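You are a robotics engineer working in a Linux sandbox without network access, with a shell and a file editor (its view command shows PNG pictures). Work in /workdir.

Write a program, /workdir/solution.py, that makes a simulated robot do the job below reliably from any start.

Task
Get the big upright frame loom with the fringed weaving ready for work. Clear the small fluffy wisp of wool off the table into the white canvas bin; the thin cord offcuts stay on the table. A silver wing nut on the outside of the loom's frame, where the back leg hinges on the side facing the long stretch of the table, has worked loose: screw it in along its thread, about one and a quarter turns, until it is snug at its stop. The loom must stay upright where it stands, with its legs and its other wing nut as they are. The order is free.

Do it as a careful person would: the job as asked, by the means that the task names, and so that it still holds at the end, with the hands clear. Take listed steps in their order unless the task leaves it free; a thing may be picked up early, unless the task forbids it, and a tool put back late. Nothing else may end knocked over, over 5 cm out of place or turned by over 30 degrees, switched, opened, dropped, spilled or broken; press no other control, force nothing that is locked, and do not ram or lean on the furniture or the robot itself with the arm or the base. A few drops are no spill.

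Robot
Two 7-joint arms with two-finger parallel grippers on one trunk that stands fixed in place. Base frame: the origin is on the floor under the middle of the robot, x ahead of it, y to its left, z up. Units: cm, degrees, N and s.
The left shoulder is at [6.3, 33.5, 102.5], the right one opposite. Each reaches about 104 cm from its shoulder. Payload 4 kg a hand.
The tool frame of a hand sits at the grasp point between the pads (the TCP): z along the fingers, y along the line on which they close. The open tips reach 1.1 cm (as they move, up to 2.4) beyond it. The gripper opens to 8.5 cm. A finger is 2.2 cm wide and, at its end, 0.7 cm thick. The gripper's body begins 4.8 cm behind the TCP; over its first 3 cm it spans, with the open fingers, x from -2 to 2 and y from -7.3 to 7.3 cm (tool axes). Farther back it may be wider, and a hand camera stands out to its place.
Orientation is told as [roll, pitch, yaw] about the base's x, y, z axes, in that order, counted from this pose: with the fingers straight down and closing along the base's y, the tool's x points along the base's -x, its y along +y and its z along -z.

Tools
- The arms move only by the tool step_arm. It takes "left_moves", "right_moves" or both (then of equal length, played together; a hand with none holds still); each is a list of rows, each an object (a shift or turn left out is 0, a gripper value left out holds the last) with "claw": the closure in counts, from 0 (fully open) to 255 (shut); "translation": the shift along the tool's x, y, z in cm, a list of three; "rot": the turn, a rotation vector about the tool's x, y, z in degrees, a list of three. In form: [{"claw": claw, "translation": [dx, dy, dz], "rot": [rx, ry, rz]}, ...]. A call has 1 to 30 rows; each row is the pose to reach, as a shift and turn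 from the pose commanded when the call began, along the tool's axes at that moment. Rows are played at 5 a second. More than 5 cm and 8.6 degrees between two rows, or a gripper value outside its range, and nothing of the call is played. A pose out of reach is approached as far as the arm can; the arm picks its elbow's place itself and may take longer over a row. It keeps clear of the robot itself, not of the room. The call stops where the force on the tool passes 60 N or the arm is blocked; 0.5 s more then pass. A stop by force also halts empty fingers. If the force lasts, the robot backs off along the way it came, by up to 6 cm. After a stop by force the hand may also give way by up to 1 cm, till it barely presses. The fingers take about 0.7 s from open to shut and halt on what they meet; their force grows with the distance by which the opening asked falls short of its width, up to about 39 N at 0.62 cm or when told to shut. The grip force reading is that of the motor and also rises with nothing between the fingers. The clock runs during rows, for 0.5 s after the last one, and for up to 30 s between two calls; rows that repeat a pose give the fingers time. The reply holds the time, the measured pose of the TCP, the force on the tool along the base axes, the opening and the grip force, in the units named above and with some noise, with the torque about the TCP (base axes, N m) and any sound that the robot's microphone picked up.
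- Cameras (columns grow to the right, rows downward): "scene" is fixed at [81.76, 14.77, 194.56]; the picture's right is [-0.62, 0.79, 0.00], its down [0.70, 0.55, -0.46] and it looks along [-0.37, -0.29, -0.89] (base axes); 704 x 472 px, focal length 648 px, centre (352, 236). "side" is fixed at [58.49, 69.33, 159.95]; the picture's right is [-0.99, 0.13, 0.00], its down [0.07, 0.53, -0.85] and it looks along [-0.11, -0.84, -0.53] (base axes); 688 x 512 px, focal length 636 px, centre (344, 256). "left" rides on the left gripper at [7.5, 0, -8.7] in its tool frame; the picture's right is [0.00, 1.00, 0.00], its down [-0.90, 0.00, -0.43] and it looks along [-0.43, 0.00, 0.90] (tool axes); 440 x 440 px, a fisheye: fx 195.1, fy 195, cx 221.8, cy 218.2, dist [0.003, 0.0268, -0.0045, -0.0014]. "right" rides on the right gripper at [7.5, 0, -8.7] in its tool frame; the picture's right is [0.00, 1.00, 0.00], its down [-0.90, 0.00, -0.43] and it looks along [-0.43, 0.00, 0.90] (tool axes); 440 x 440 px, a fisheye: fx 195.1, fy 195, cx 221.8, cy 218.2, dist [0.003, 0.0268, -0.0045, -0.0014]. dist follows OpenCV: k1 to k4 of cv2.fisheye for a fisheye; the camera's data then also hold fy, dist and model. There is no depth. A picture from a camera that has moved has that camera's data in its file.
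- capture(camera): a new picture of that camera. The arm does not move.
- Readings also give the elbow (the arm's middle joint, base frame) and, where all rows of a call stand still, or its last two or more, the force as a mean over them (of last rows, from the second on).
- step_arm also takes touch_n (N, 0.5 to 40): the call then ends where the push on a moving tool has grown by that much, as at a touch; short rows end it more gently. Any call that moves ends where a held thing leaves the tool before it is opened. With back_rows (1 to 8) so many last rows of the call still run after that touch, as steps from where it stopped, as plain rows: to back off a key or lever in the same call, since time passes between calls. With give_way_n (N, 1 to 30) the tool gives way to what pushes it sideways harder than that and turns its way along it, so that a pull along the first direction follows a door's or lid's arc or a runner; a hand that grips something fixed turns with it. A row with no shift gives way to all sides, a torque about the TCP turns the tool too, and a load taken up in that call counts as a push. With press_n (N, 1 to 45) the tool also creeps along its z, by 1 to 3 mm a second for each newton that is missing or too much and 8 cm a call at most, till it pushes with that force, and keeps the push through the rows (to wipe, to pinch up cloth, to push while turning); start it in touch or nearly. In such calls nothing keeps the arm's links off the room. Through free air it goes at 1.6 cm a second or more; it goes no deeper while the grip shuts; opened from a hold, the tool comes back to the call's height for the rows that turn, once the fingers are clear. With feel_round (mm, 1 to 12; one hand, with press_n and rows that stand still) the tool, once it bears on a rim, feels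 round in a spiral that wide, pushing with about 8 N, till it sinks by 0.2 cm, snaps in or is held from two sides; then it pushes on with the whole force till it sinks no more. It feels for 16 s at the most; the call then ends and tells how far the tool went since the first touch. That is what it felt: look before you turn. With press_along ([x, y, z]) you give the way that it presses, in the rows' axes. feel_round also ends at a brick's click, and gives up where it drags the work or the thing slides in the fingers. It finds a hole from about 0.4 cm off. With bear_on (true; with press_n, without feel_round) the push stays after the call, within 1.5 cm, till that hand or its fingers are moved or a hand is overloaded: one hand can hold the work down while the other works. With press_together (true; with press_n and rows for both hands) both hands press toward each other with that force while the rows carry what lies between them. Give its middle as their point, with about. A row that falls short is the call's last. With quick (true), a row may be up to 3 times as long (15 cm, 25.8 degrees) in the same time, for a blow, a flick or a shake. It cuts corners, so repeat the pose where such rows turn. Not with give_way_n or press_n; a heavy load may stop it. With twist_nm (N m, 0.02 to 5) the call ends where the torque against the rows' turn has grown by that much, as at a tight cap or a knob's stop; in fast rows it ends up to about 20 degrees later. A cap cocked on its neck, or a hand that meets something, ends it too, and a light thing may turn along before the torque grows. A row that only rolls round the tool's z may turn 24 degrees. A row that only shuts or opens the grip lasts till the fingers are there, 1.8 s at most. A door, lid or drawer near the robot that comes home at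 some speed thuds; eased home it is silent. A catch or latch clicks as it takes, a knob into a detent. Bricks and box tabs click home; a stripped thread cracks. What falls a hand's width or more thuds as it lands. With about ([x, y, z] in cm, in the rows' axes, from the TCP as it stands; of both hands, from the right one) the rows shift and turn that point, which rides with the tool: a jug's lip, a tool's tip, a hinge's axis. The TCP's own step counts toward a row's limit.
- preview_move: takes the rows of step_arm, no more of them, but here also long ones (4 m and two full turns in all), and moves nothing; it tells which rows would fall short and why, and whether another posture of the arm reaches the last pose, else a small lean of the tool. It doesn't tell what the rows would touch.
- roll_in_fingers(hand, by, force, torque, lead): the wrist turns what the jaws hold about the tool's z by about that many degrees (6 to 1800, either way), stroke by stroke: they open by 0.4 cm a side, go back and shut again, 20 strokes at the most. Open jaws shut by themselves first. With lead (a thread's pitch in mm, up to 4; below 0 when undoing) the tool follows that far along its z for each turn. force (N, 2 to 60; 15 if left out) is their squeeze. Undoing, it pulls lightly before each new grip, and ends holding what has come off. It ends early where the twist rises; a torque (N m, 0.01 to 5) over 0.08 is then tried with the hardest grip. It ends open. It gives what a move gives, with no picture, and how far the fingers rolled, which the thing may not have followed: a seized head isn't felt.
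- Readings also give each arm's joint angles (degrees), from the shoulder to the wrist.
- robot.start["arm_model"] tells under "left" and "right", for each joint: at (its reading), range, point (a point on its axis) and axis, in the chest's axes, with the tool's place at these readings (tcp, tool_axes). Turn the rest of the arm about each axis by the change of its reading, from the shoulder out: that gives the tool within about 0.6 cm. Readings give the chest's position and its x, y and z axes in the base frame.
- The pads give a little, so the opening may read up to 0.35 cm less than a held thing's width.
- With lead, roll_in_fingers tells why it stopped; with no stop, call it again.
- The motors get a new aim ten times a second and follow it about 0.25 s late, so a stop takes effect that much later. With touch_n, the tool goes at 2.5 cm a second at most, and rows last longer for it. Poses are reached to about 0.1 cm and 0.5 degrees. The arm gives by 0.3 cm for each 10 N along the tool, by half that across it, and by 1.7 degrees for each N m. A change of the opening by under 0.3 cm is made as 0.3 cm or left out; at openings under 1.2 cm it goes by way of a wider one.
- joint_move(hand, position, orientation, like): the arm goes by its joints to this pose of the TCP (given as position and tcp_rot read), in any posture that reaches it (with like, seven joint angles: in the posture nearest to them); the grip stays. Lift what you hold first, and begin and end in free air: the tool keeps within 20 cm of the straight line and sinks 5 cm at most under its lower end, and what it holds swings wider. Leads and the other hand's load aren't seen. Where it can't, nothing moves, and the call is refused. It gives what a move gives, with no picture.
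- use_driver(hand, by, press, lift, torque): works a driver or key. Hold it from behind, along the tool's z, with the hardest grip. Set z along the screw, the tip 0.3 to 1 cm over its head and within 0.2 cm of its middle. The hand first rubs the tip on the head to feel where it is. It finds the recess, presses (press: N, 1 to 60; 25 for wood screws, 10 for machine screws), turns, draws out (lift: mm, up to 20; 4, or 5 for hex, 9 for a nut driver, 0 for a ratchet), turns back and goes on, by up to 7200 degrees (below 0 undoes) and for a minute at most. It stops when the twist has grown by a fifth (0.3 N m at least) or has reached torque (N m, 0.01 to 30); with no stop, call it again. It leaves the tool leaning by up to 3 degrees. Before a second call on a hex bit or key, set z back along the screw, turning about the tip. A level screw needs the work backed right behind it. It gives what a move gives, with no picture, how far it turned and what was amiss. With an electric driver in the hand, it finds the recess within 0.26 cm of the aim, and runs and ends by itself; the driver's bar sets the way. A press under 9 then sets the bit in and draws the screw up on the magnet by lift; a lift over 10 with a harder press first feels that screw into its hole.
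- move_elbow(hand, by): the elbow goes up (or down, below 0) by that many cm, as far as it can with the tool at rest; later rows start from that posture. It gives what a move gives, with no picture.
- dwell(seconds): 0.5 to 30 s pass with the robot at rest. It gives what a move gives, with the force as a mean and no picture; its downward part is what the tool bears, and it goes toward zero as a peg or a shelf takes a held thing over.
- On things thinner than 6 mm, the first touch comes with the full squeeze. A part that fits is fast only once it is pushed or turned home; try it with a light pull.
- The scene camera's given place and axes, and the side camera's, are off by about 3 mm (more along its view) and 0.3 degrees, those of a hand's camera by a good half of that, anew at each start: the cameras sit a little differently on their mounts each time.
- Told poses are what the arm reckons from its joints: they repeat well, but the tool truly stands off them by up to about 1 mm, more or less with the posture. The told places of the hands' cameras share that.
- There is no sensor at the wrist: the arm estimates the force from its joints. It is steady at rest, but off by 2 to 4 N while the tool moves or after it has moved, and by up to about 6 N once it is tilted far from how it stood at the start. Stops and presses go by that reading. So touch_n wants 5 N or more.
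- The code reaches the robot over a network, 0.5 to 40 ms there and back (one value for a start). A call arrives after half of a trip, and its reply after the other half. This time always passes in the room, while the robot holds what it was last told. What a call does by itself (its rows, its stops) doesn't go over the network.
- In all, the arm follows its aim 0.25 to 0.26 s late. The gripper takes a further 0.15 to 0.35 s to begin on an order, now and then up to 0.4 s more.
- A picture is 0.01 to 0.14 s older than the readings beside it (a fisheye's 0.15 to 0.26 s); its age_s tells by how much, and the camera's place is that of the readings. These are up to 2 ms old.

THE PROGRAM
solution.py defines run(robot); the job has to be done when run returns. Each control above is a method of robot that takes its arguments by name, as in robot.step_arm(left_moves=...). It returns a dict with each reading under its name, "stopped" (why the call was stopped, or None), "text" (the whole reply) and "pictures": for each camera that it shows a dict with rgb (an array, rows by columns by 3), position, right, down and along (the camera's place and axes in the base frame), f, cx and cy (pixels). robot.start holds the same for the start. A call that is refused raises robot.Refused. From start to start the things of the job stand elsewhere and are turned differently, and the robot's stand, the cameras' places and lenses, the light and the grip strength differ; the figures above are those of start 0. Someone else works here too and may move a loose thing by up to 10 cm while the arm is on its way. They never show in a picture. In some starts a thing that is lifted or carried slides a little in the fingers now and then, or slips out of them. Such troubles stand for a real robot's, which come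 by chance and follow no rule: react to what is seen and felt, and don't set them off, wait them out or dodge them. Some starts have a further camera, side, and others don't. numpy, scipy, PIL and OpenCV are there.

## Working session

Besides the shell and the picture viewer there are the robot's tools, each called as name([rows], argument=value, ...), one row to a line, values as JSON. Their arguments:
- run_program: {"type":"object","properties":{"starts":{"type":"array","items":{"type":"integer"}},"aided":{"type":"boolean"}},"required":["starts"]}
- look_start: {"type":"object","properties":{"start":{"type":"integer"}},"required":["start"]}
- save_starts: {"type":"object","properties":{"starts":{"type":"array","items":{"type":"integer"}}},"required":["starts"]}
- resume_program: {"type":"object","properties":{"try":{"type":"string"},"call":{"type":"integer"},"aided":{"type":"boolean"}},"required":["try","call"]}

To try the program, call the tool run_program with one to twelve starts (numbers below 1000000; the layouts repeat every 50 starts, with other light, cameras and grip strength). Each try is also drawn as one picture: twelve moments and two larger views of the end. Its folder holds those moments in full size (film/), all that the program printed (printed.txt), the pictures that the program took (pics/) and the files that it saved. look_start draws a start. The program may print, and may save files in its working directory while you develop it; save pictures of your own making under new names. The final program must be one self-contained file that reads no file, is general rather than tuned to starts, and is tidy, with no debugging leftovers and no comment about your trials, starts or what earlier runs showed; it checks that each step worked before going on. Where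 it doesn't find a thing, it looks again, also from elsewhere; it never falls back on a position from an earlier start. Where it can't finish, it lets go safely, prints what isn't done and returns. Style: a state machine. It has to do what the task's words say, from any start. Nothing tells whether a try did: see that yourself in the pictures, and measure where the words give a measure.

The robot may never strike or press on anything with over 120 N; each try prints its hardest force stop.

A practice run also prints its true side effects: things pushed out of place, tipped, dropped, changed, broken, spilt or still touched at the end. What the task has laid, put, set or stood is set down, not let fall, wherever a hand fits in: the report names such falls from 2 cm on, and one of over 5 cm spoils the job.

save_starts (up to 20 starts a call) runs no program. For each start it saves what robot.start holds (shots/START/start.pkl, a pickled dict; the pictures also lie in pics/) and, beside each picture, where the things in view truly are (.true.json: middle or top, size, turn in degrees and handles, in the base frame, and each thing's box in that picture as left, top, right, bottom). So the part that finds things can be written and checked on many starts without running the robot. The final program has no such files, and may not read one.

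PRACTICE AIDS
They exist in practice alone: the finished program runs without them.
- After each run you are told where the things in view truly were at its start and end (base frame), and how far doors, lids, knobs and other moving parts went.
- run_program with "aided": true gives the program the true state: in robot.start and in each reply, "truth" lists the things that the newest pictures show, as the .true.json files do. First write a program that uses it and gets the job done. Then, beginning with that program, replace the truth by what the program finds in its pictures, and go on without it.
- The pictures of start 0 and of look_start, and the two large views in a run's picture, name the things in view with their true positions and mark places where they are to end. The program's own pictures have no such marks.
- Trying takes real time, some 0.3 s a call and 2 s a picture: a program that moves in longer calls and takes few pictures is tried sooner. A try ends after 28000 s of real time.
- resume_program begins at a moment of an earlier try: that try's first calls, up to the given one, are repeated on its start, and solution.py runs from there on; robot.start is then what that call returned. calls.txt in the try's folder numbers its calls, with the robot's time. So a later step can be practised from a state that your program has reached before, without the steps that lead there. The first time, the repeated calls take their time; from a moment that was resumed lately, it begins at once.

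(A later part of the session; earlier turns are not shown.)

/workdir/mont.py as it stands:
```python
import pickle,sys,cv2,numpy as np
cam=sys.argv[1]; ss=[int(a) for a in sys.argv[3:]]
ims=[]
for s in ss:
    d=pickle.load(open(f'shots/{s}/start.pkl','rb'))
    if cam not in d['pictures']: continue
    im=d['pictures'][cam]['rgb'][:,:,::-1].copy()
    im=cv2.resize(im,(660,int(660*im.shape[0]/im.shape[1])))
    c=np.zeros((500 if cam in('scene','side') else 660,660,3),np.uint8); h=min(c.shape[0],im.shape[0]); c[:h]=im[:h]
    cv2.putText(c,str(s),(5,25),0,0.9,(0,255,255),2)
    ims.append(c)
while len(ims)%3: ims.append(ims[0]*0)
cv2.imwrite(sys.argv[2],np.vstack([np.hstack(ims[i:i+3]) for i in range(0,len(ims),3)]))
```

View /tmp/a.png

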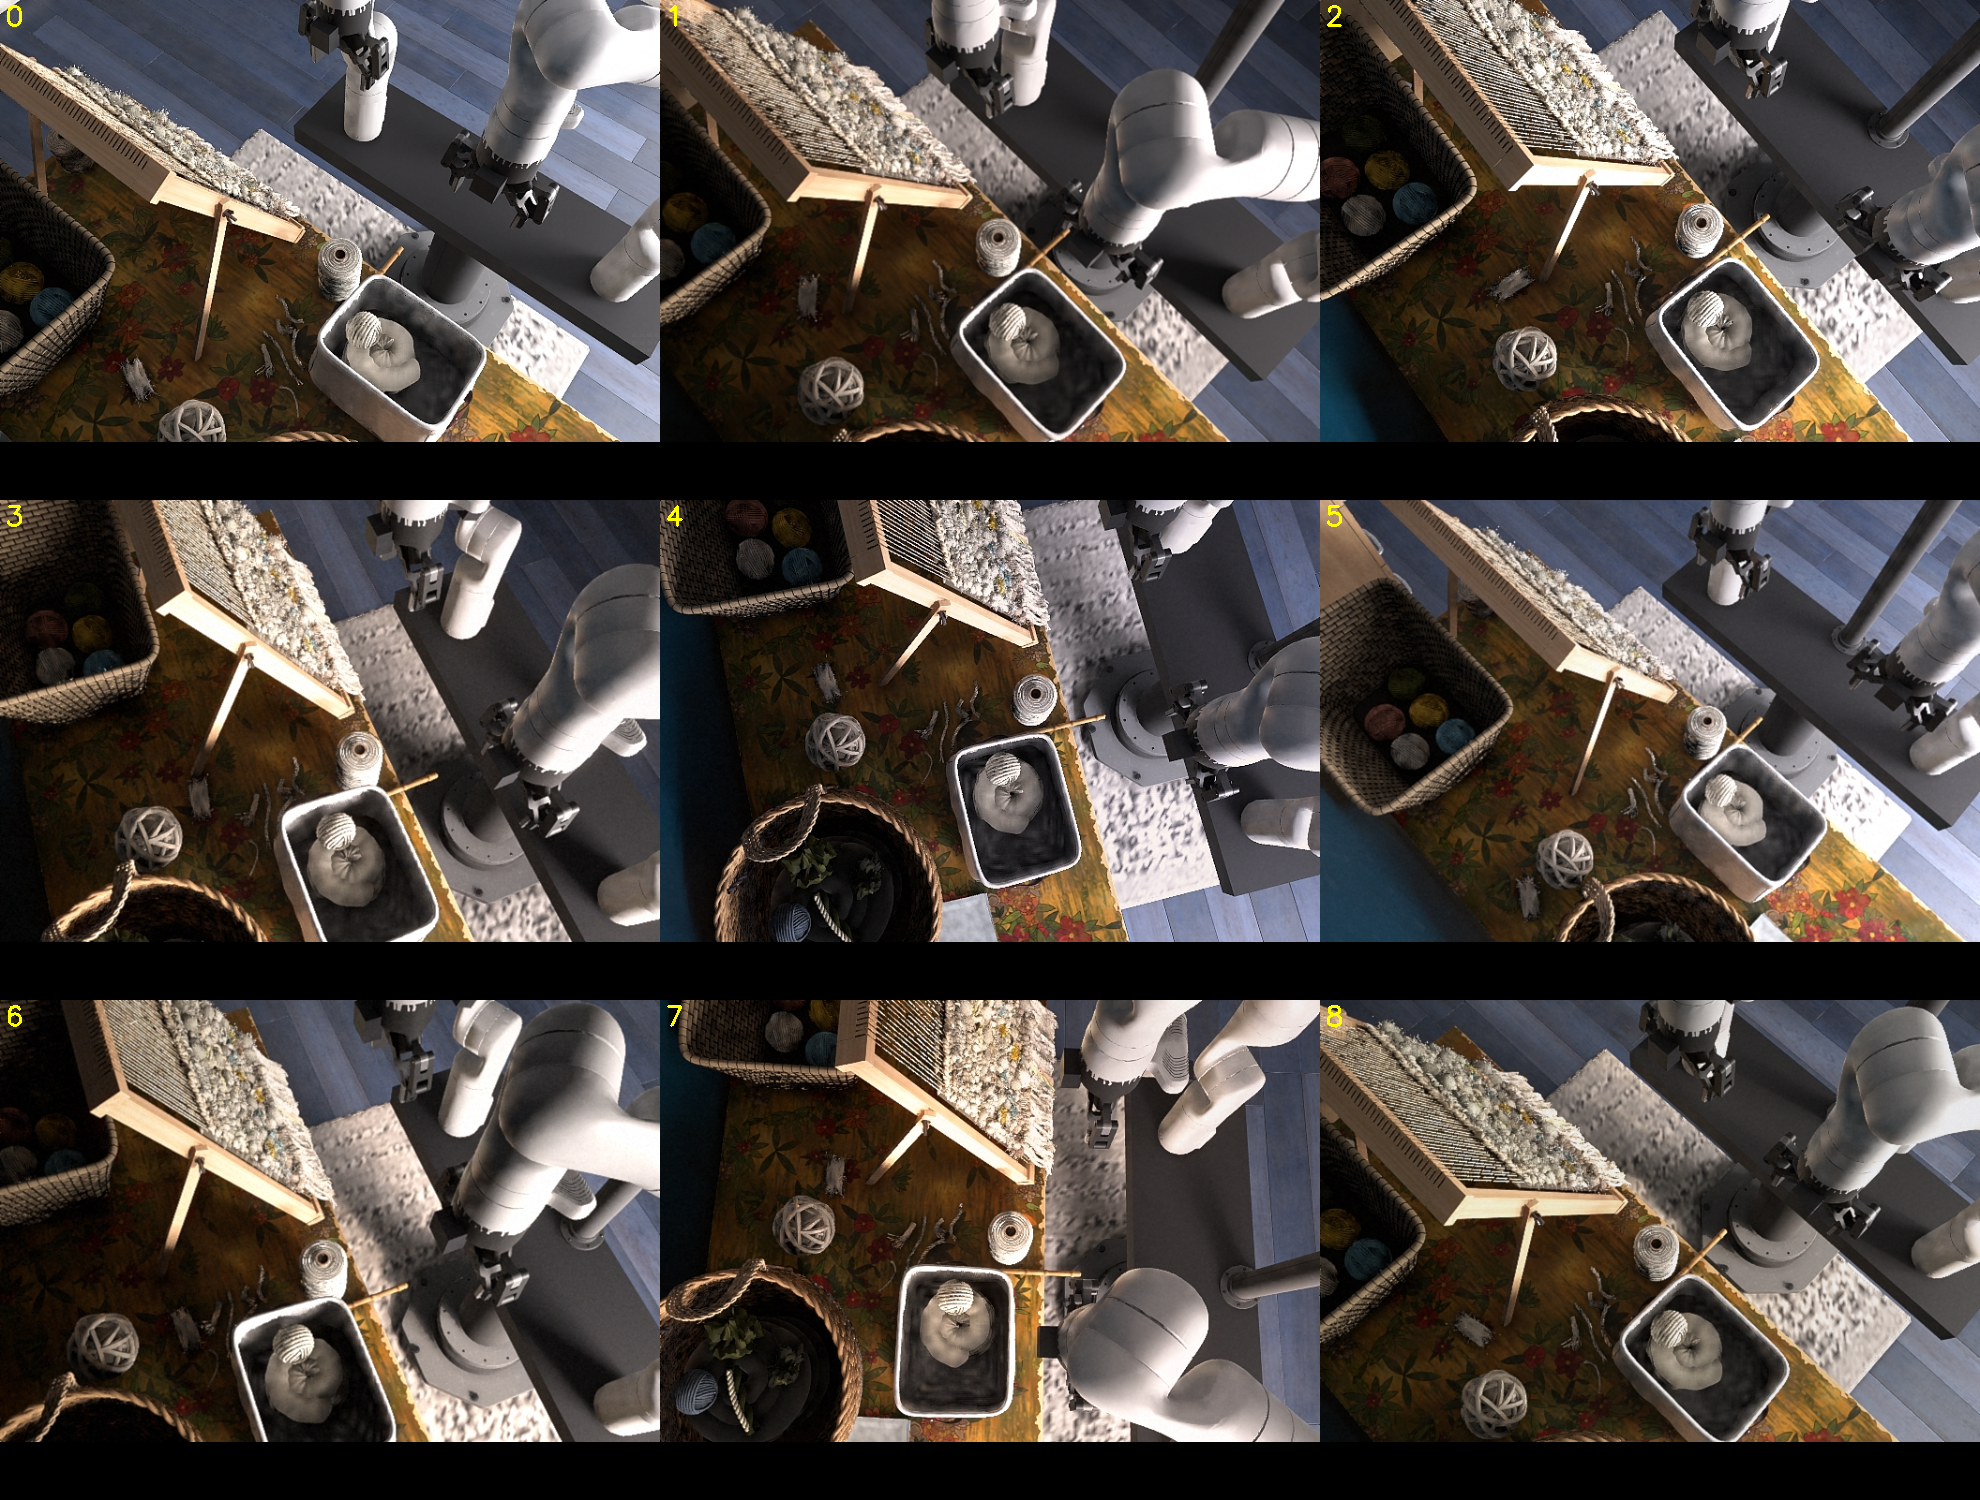

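```bash
cd /workdir; python3 mont.py scene /tmp/a.png 13 21 23 24 26 29 31 36 39; python3 mont.py side /tmp/b.png 1 3 4 5 7 9 10 21 23; python3 -c "
import json,glob
N={}
for s in range(40):
    T={}
    for f in glob.glob(f'shots/{s}/pics/*.true.json'):
        for t in json.load(open(f))['things']: T.setdefault(t['name'],t)
    p=T['left wing nut']['pivot']
    for k,t in T.items():
        N.setdefault(k,[]).append((s,round(t['centre'][0]-p[0],1),round(t['centre'][1]-p[1],1),t.get('size'),t.get('yaw')))
for k,v in N.items():
    print(k,len(v), set(a[1:3] for a in v) if k!='wisp of wool' else [(a[0],a[1],a[2],a[4]) for a in v], v[0][3])
"
```

```text
Traceback (most recent call last):
  File "<string>", line 10, in <module>
    N.setdefault(k,[]).append((s,round(t['centre'][0]-p[0],1),round(t['centre'][1]-p[1],1),t.get('size'),t.get('yaw')))
                                       ~^^^^^^^^^^
KeyError: 'centre'
```

View /tmp/a.png

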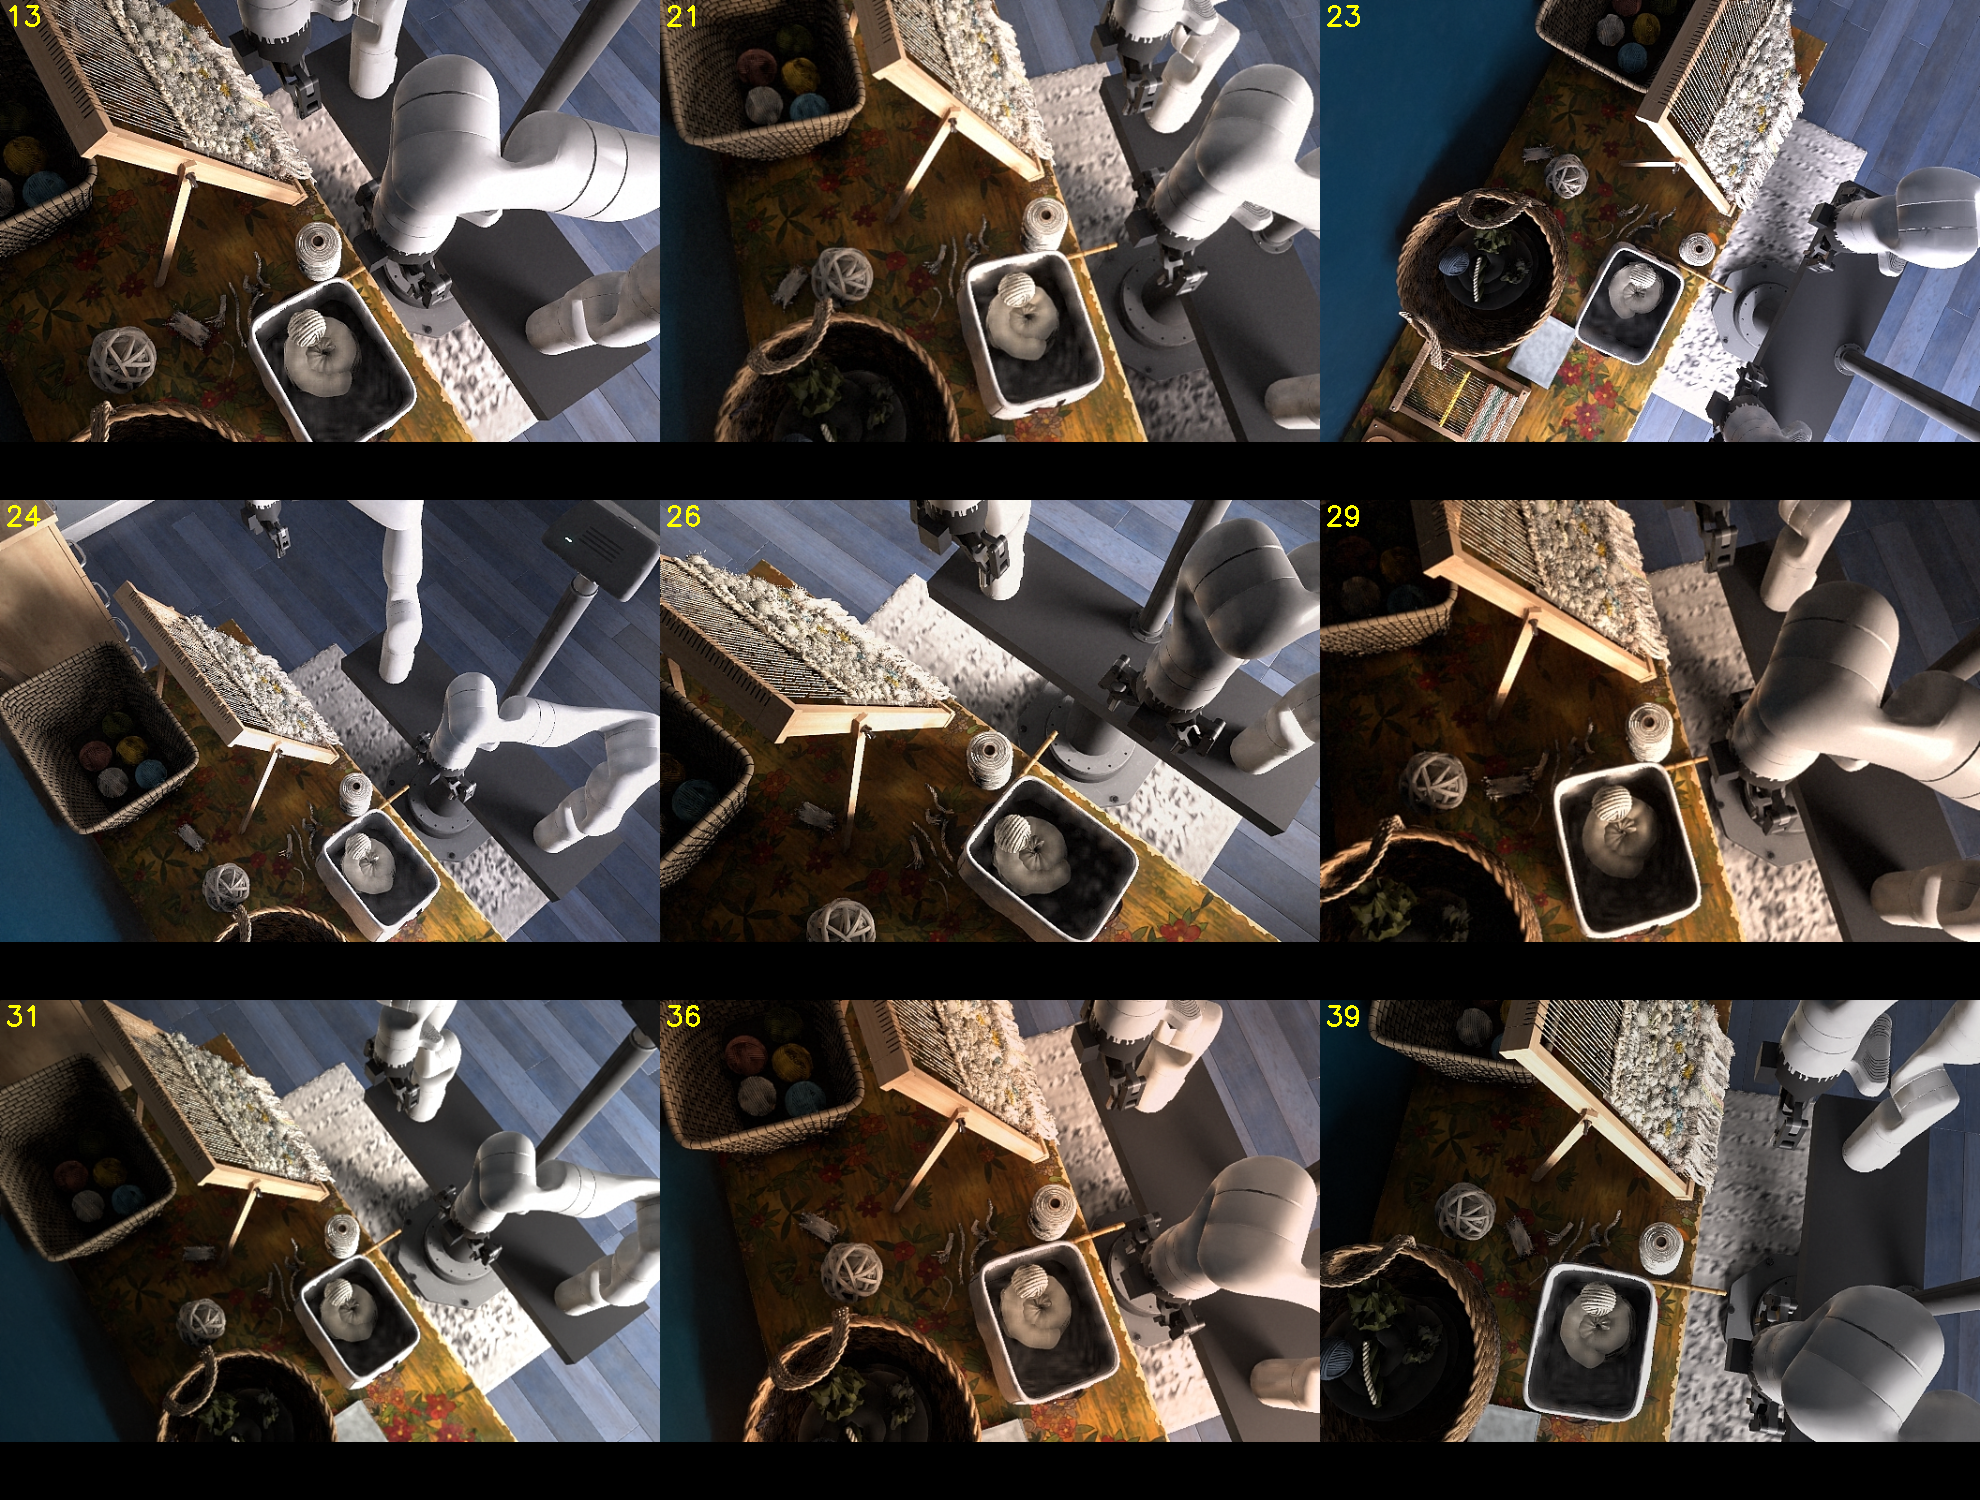

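View /tmp/b.png

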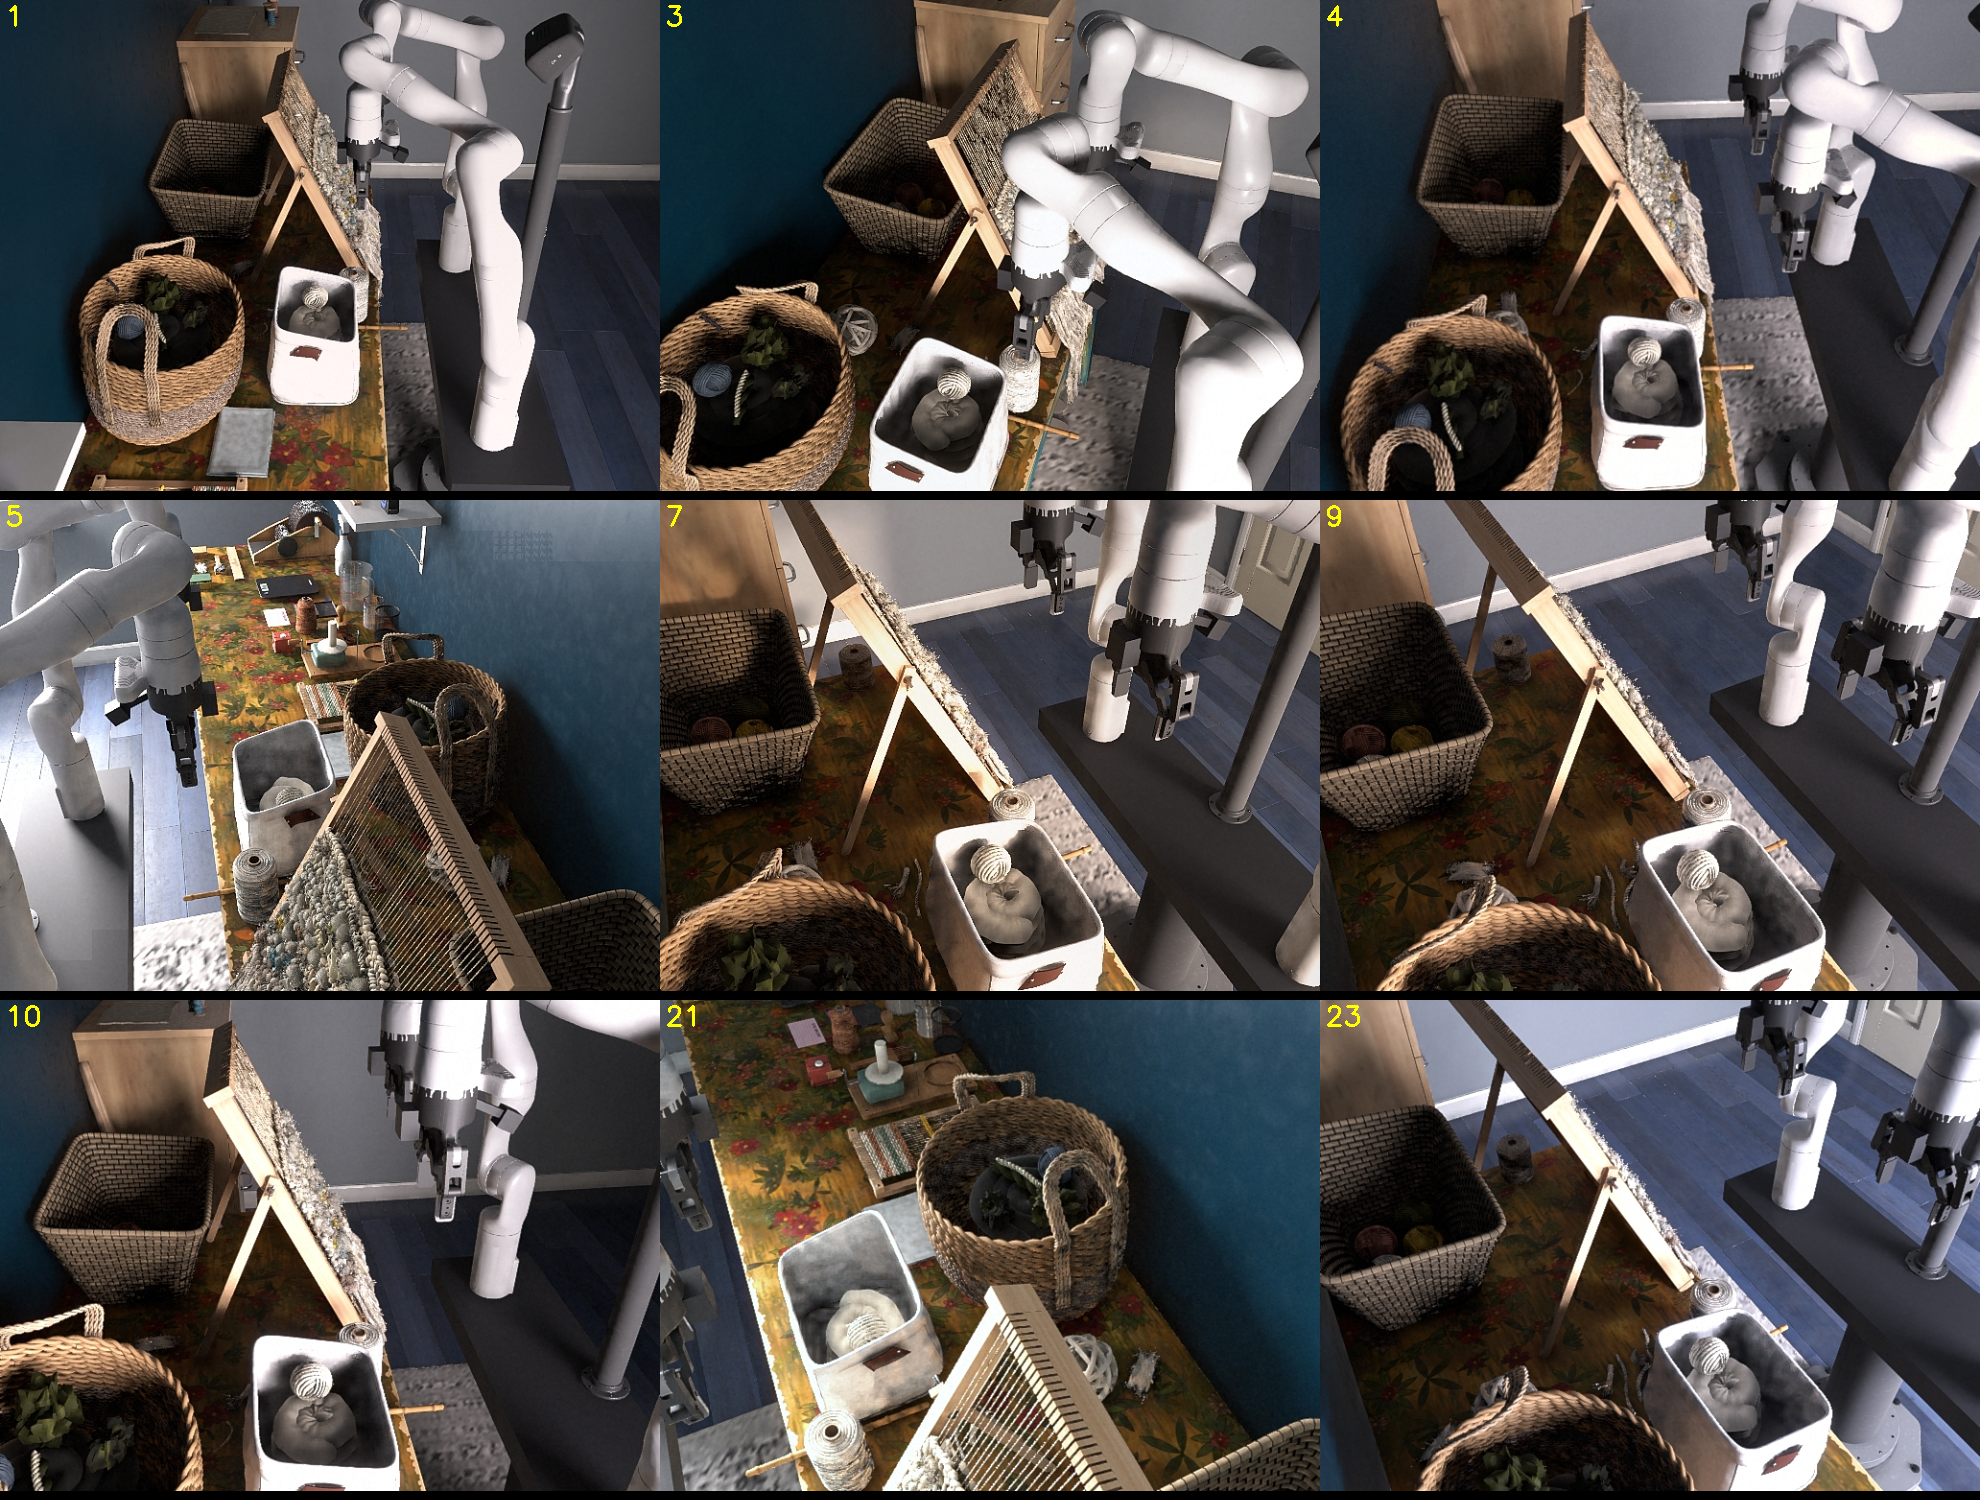

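```bash
cd /workdir; cat > lib.py <<'E'
import pickle,json,glob,numpy as np,cv2
def load(s):
    d=pickle.load(open(f'/workdir/shots/{s}/start.pkl','rb'))
    T={}
    for f in glob.glob(f'/workdir/shots/{s}/pics/*.true.json'):
        for t in json.load(open(f))['things']: T.setdefault(t['name'],t)
    return d,T
def project(c,P):
    P=np.asarray(P,float); d=P-np.asarray(c['position'])
    x=d@np.asarray(c['right']);y=d@np.asarray(c['down']);z=d@np.asarray(c['along'])
    if c.get('model')=='fisheye':
        r=np.hypot(x,y)+1e-9; th=np.arctan2(r,z);k=c['dist'];t2=th*th
        td=th*(1+t2*(k[0]+t2*(k[1]+t2*(k[2]+t2*k[3]))))
        return np.stack([c['cx']+c['f']*td*x/r,c['cy']+c['fy']*td*y/r],-1)
    return np.stack([c['cx']+c['f']*x/z,c['cy']+c['f']*y/z],-1)
def ray(c,uv):
    uv=np.asarray(uv,float)
    a=(uv[...,0]-c['cx'])/c['f'];b=(uv[...,1]-c['cy'])/c.get('fy',c['f'])
    if c.get('model')=='fisheye':
        td=np.hypot(a,b)+1e-12;th=td.copy();k=c['dist']
        for _ in range(12):
            t2=th*th; th=td/(1+t2*(k[0]+t2*(k[1]+t2*(k[2]+t2*k[3]))))
        s=np.sin(th)/td; a,b,z=a*s,b*s,np.cos(th)
    else: z=np.ones_like(a)
    v=a[...,None]*np.asarray(c['right'])+b[...,None]*np.asarray(c['down'])+z[...,None]*np.asarray(c['along'])
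    return v/np.linalg.norm(v,axis=-1,keepdims=True)
def ortho(c,o,u,v,nu,nv):
    i,j=np.meshgrid(np.arange(nu),np.arange(nv))
    P=np.asarray(o,float)+i[...,None]*np.asarray(u,float)+j[...,None]*np.asarray(v,float)
    m=project(c,P).astype(np.float32)
    return cv2.remap(c['rgb'],m[...,0],m[...,1],cv2.INTER_CUBIC)
def save(f,rgb): cv2.imwrite(f,np.ascontiguousarray(rgb[:,:,::-1]))
def gam(im,g=0.55): return (255*(im/255.)**g).astype(np.uint8)
def grid(ims,n):
    ims=list(ims)
    while len(ims)%n: ims.append(ims[0]*0)
    return np.vstack([np.hstack(ims[i:i+n]) for i in range(0,len(ims),n)])
E
python3 -c "
from lib import *
N={}
for s in range(40):
    d,T=load(s)
    p=T['left wing nut']['pivot']
    for k,t in T.items():
        if 'centre' not in t: print(s,t); continue
        N.setdefault(k,[]).append((s,round(t['centre'][0]-p[0],1),round(t['centre'][1]-p[1],1),t.get('size'),t.get('yaw')))
for k,v in N.items():
    print(k,len(v), set(a[1:3] for a in v) if k!='wisp of wool' else [(a[0],a[1],a[2],a[4]) for a in v], v[0][3])
ims=[]
for s in [4,7,23,24,36,5]:
    d,T=load(s);p=T['left wing nut']['pivot']
    im=gam(ortho(d['pictures']['scene'],[p[0]-25,p[1]-35,75],[0,0.14,0],[0.14,0,0],600,560))
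    for x in range(-20,60,10):
        r=int((x+25)/.14); cv2.line(im,(0,r),(12,r),(255,255,0)); cv2.putText(im,str(x),(14,r+4),0,.4,(255,255,0))
    for y in range(-30,50,10):
        r=int((y+35)/.14); cv2.line(im,(r,0),(r,12),(255,255,0)); cv2.putText(im,str(y),(r-8,24),0,.4,(255,255,0))
    for a in N['wisp of wool']:
        c=np.array([(a[2]+35)/.14,(a[1]+25)/.14]); dd=np.array([np.sin(np.radians(a[4])),np.cos(np.radians(a[4]))])*3.8/.14
        if s==4: cv2.line(im,tuple((c-dd).astype(int)),tuple((c+dd).astype(int)),(0,255,255))
    ims.append(im)
save('/tmp/a.png',grid(ims,3))
"
```

```text
7 {'name': 'canvas storage bin', 'top': [51.8, 13.0, 75.9], 'size': [20.0, 15.0], 'yaw': -90.0}
wisp of wool 40 [(0, 26.1, -6.3, 70.0), (1, 20.0, -8.0, 49.0), (2, 21.4, -3.7, -5.0), (3, 16.7, 4.9, 81.0), (4, 27.3, -3.4, 100.0), (5, 37.8, 10.1, -120.0), (6, 13.2, 10.9, -85.0), (7, 23.4, -1.6, 91.0), (8, 21.4, -4.1, -80.0), (9, 26.1, -3.7, -27.0), (10, 25.2, -5.7, -179.0), (11, 16.3, -6.3, -92.0), (12, 17.4, -5.8, -165.0), (13, 14.6, 10.5, -63.0), (14, 23.7, -4.5, -36.0), (15, 18.7, -7.6, -146.0), (16, 27.2, -6.5, -108.0), (17, 20.7, -1.6, 143.0), (18, 19.7, -4.9, 135.0), (19, 16.6, -8.9, 7.0), (20, 13.7, 5.7, -87.0), (21, 38.5, 7.9, 42.0), (22, 28.5, -2.5, -158.0), (23, 38.7, 8.1, -147.0), (24, 27.4, -7.4, 101.0), (25, 24.7, -4.7, -142.0), (26, 14.7, -9.0, 104.0), (27, 18.2, -9.8, -158.0), (28, 22.2, -4.0, -166.0), (29, 14.4, 13.5, 174.0), (30, 25.9, -1.3, -3.0), (31, 18.6, -6.5, 148.0), (32, 19.9, -3.6, -124.0), (33, 21.5, -10.3, 7.0), (34, 21.4, -4.9, 83.0), (35, 16.1, 7.0, 133.0), (36, 31.7, -2.0, -49.0), (37, 28.8, -3.8, 113.0), (38, 21.5, -7.7, 85.0), (39, 16.3, 12.9, -55.0)] [7.6, 3.8, 2.3]
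left wing nut 40 {(0.0, 0.5)} None
chunky yarn ball 40 {(-4.2, 24.5)} [6.6, 6.3, 5.4]
frame loom 40 {(-4.6, -23.2)} [45.0, 28.6, 55.6]
canvas storage bin 24 {(-4.3, 32.1)} [26.1, 21.7, 23.0]
coil of white roving 24 {(-4.8, 29.1)} [15.0, 14.6, 13.2]
left loom leg 27 {(7.6, -0.5), (7.6, -0.6)} None
cotton warp spool 24 {(-13.8, 12.0)} [8.1, 8.1, 15.0]
cotton fringe cord 29 {(-17.6, -28.7), (-19.2, -8.8)} None
braided fringe cord 1 {(-19.2, -36.3)} None
coiled fringe yarn 1 {(-17.7, -24.6)} None
```

View /tmp/a.png

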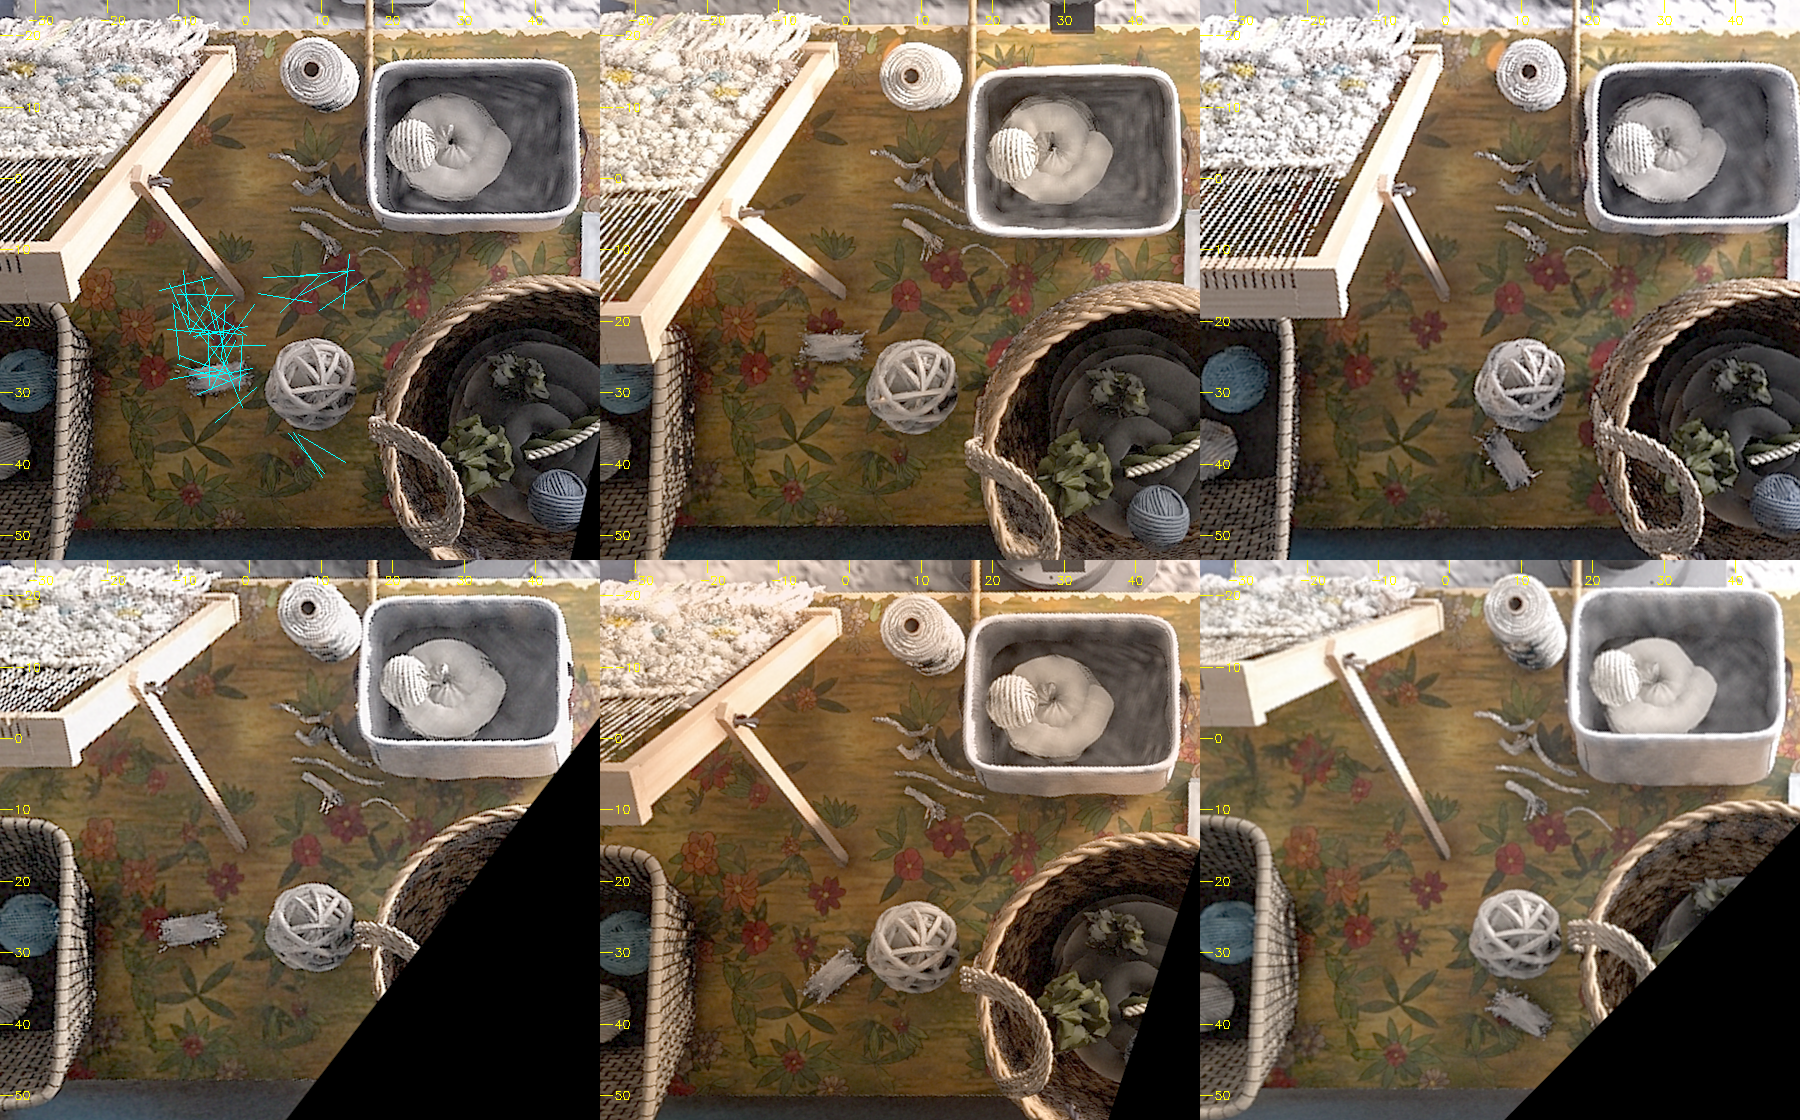

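```bash
cd /workdir; python3 -c "
from lib import *
ims=[]
# hand seen from the side: rectified on the plane y = hand y, 0.06 cm/px
for s,h in [(0,'left'),(10,'left'),(5,'right')]:
    d,T=load(s);p=np.array(d[h+'_position'])
    im=gam(ortho(d['pictures']['side'],p+[-18,0,42],[0.06,0,0],[0,0,-0.06],600,780),.7)
    for x in range(-15,16,5):
        r=int((x+18)/.06); cv2.line(im,(r,0),(r,780),(255,255,0)); cv2.putText(im,str(x),(r+2,12),0,.4,(255,255,0))
    for z in range(0,42,5):
        r=int((42-z)/.06); cv2.line(im,(0,r),(600,r),(255,255,0)); cv2.putText(im,str(z),(2,r-2),0,.4,(255,255,0))
    ims.append(im); print(d['pictures']['side']['position'],p)
save('/tmp/a.png',grid(ims,3))
ims=[]
for s in [0,7,9,10,16,24]:
    d,T=load(s);p=np.array(T['left wing nut']['pivot'])
    im=gam(ortho(d['pictures']['side'],p+[-24,0,21],[0.08,0,0],[0,0,-0.08],600,760),.7)
    for x in range(-20,21,10):
        r=int((x+24)/.08); cv2.line(im,(r,0),(r,760),(0,255,255)); cv2.putText(im,str(x),(r+2,12),0,.4,(255,255,0))
    for z in range(-30,21,10):
        r=int((21-z)/.08); cv2.line(im,(0,r),(600,r),(0,255,255)); cv2.putText(im,str(z),(2,r-2),0,.4,(255,255,0))
    ims.append(im)
save('/tmp/b.png',grid(ims[:3],3))
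"
```

```text
[ 58.49  69.33 159.95] [ 36.99   7.21 123.73]
[ 57.64  79.37 160.88] [ 35.89  11.27 123.76]
[ 37.36 -95.29 187.23] [ 33.83 -16.36 123.69]
```

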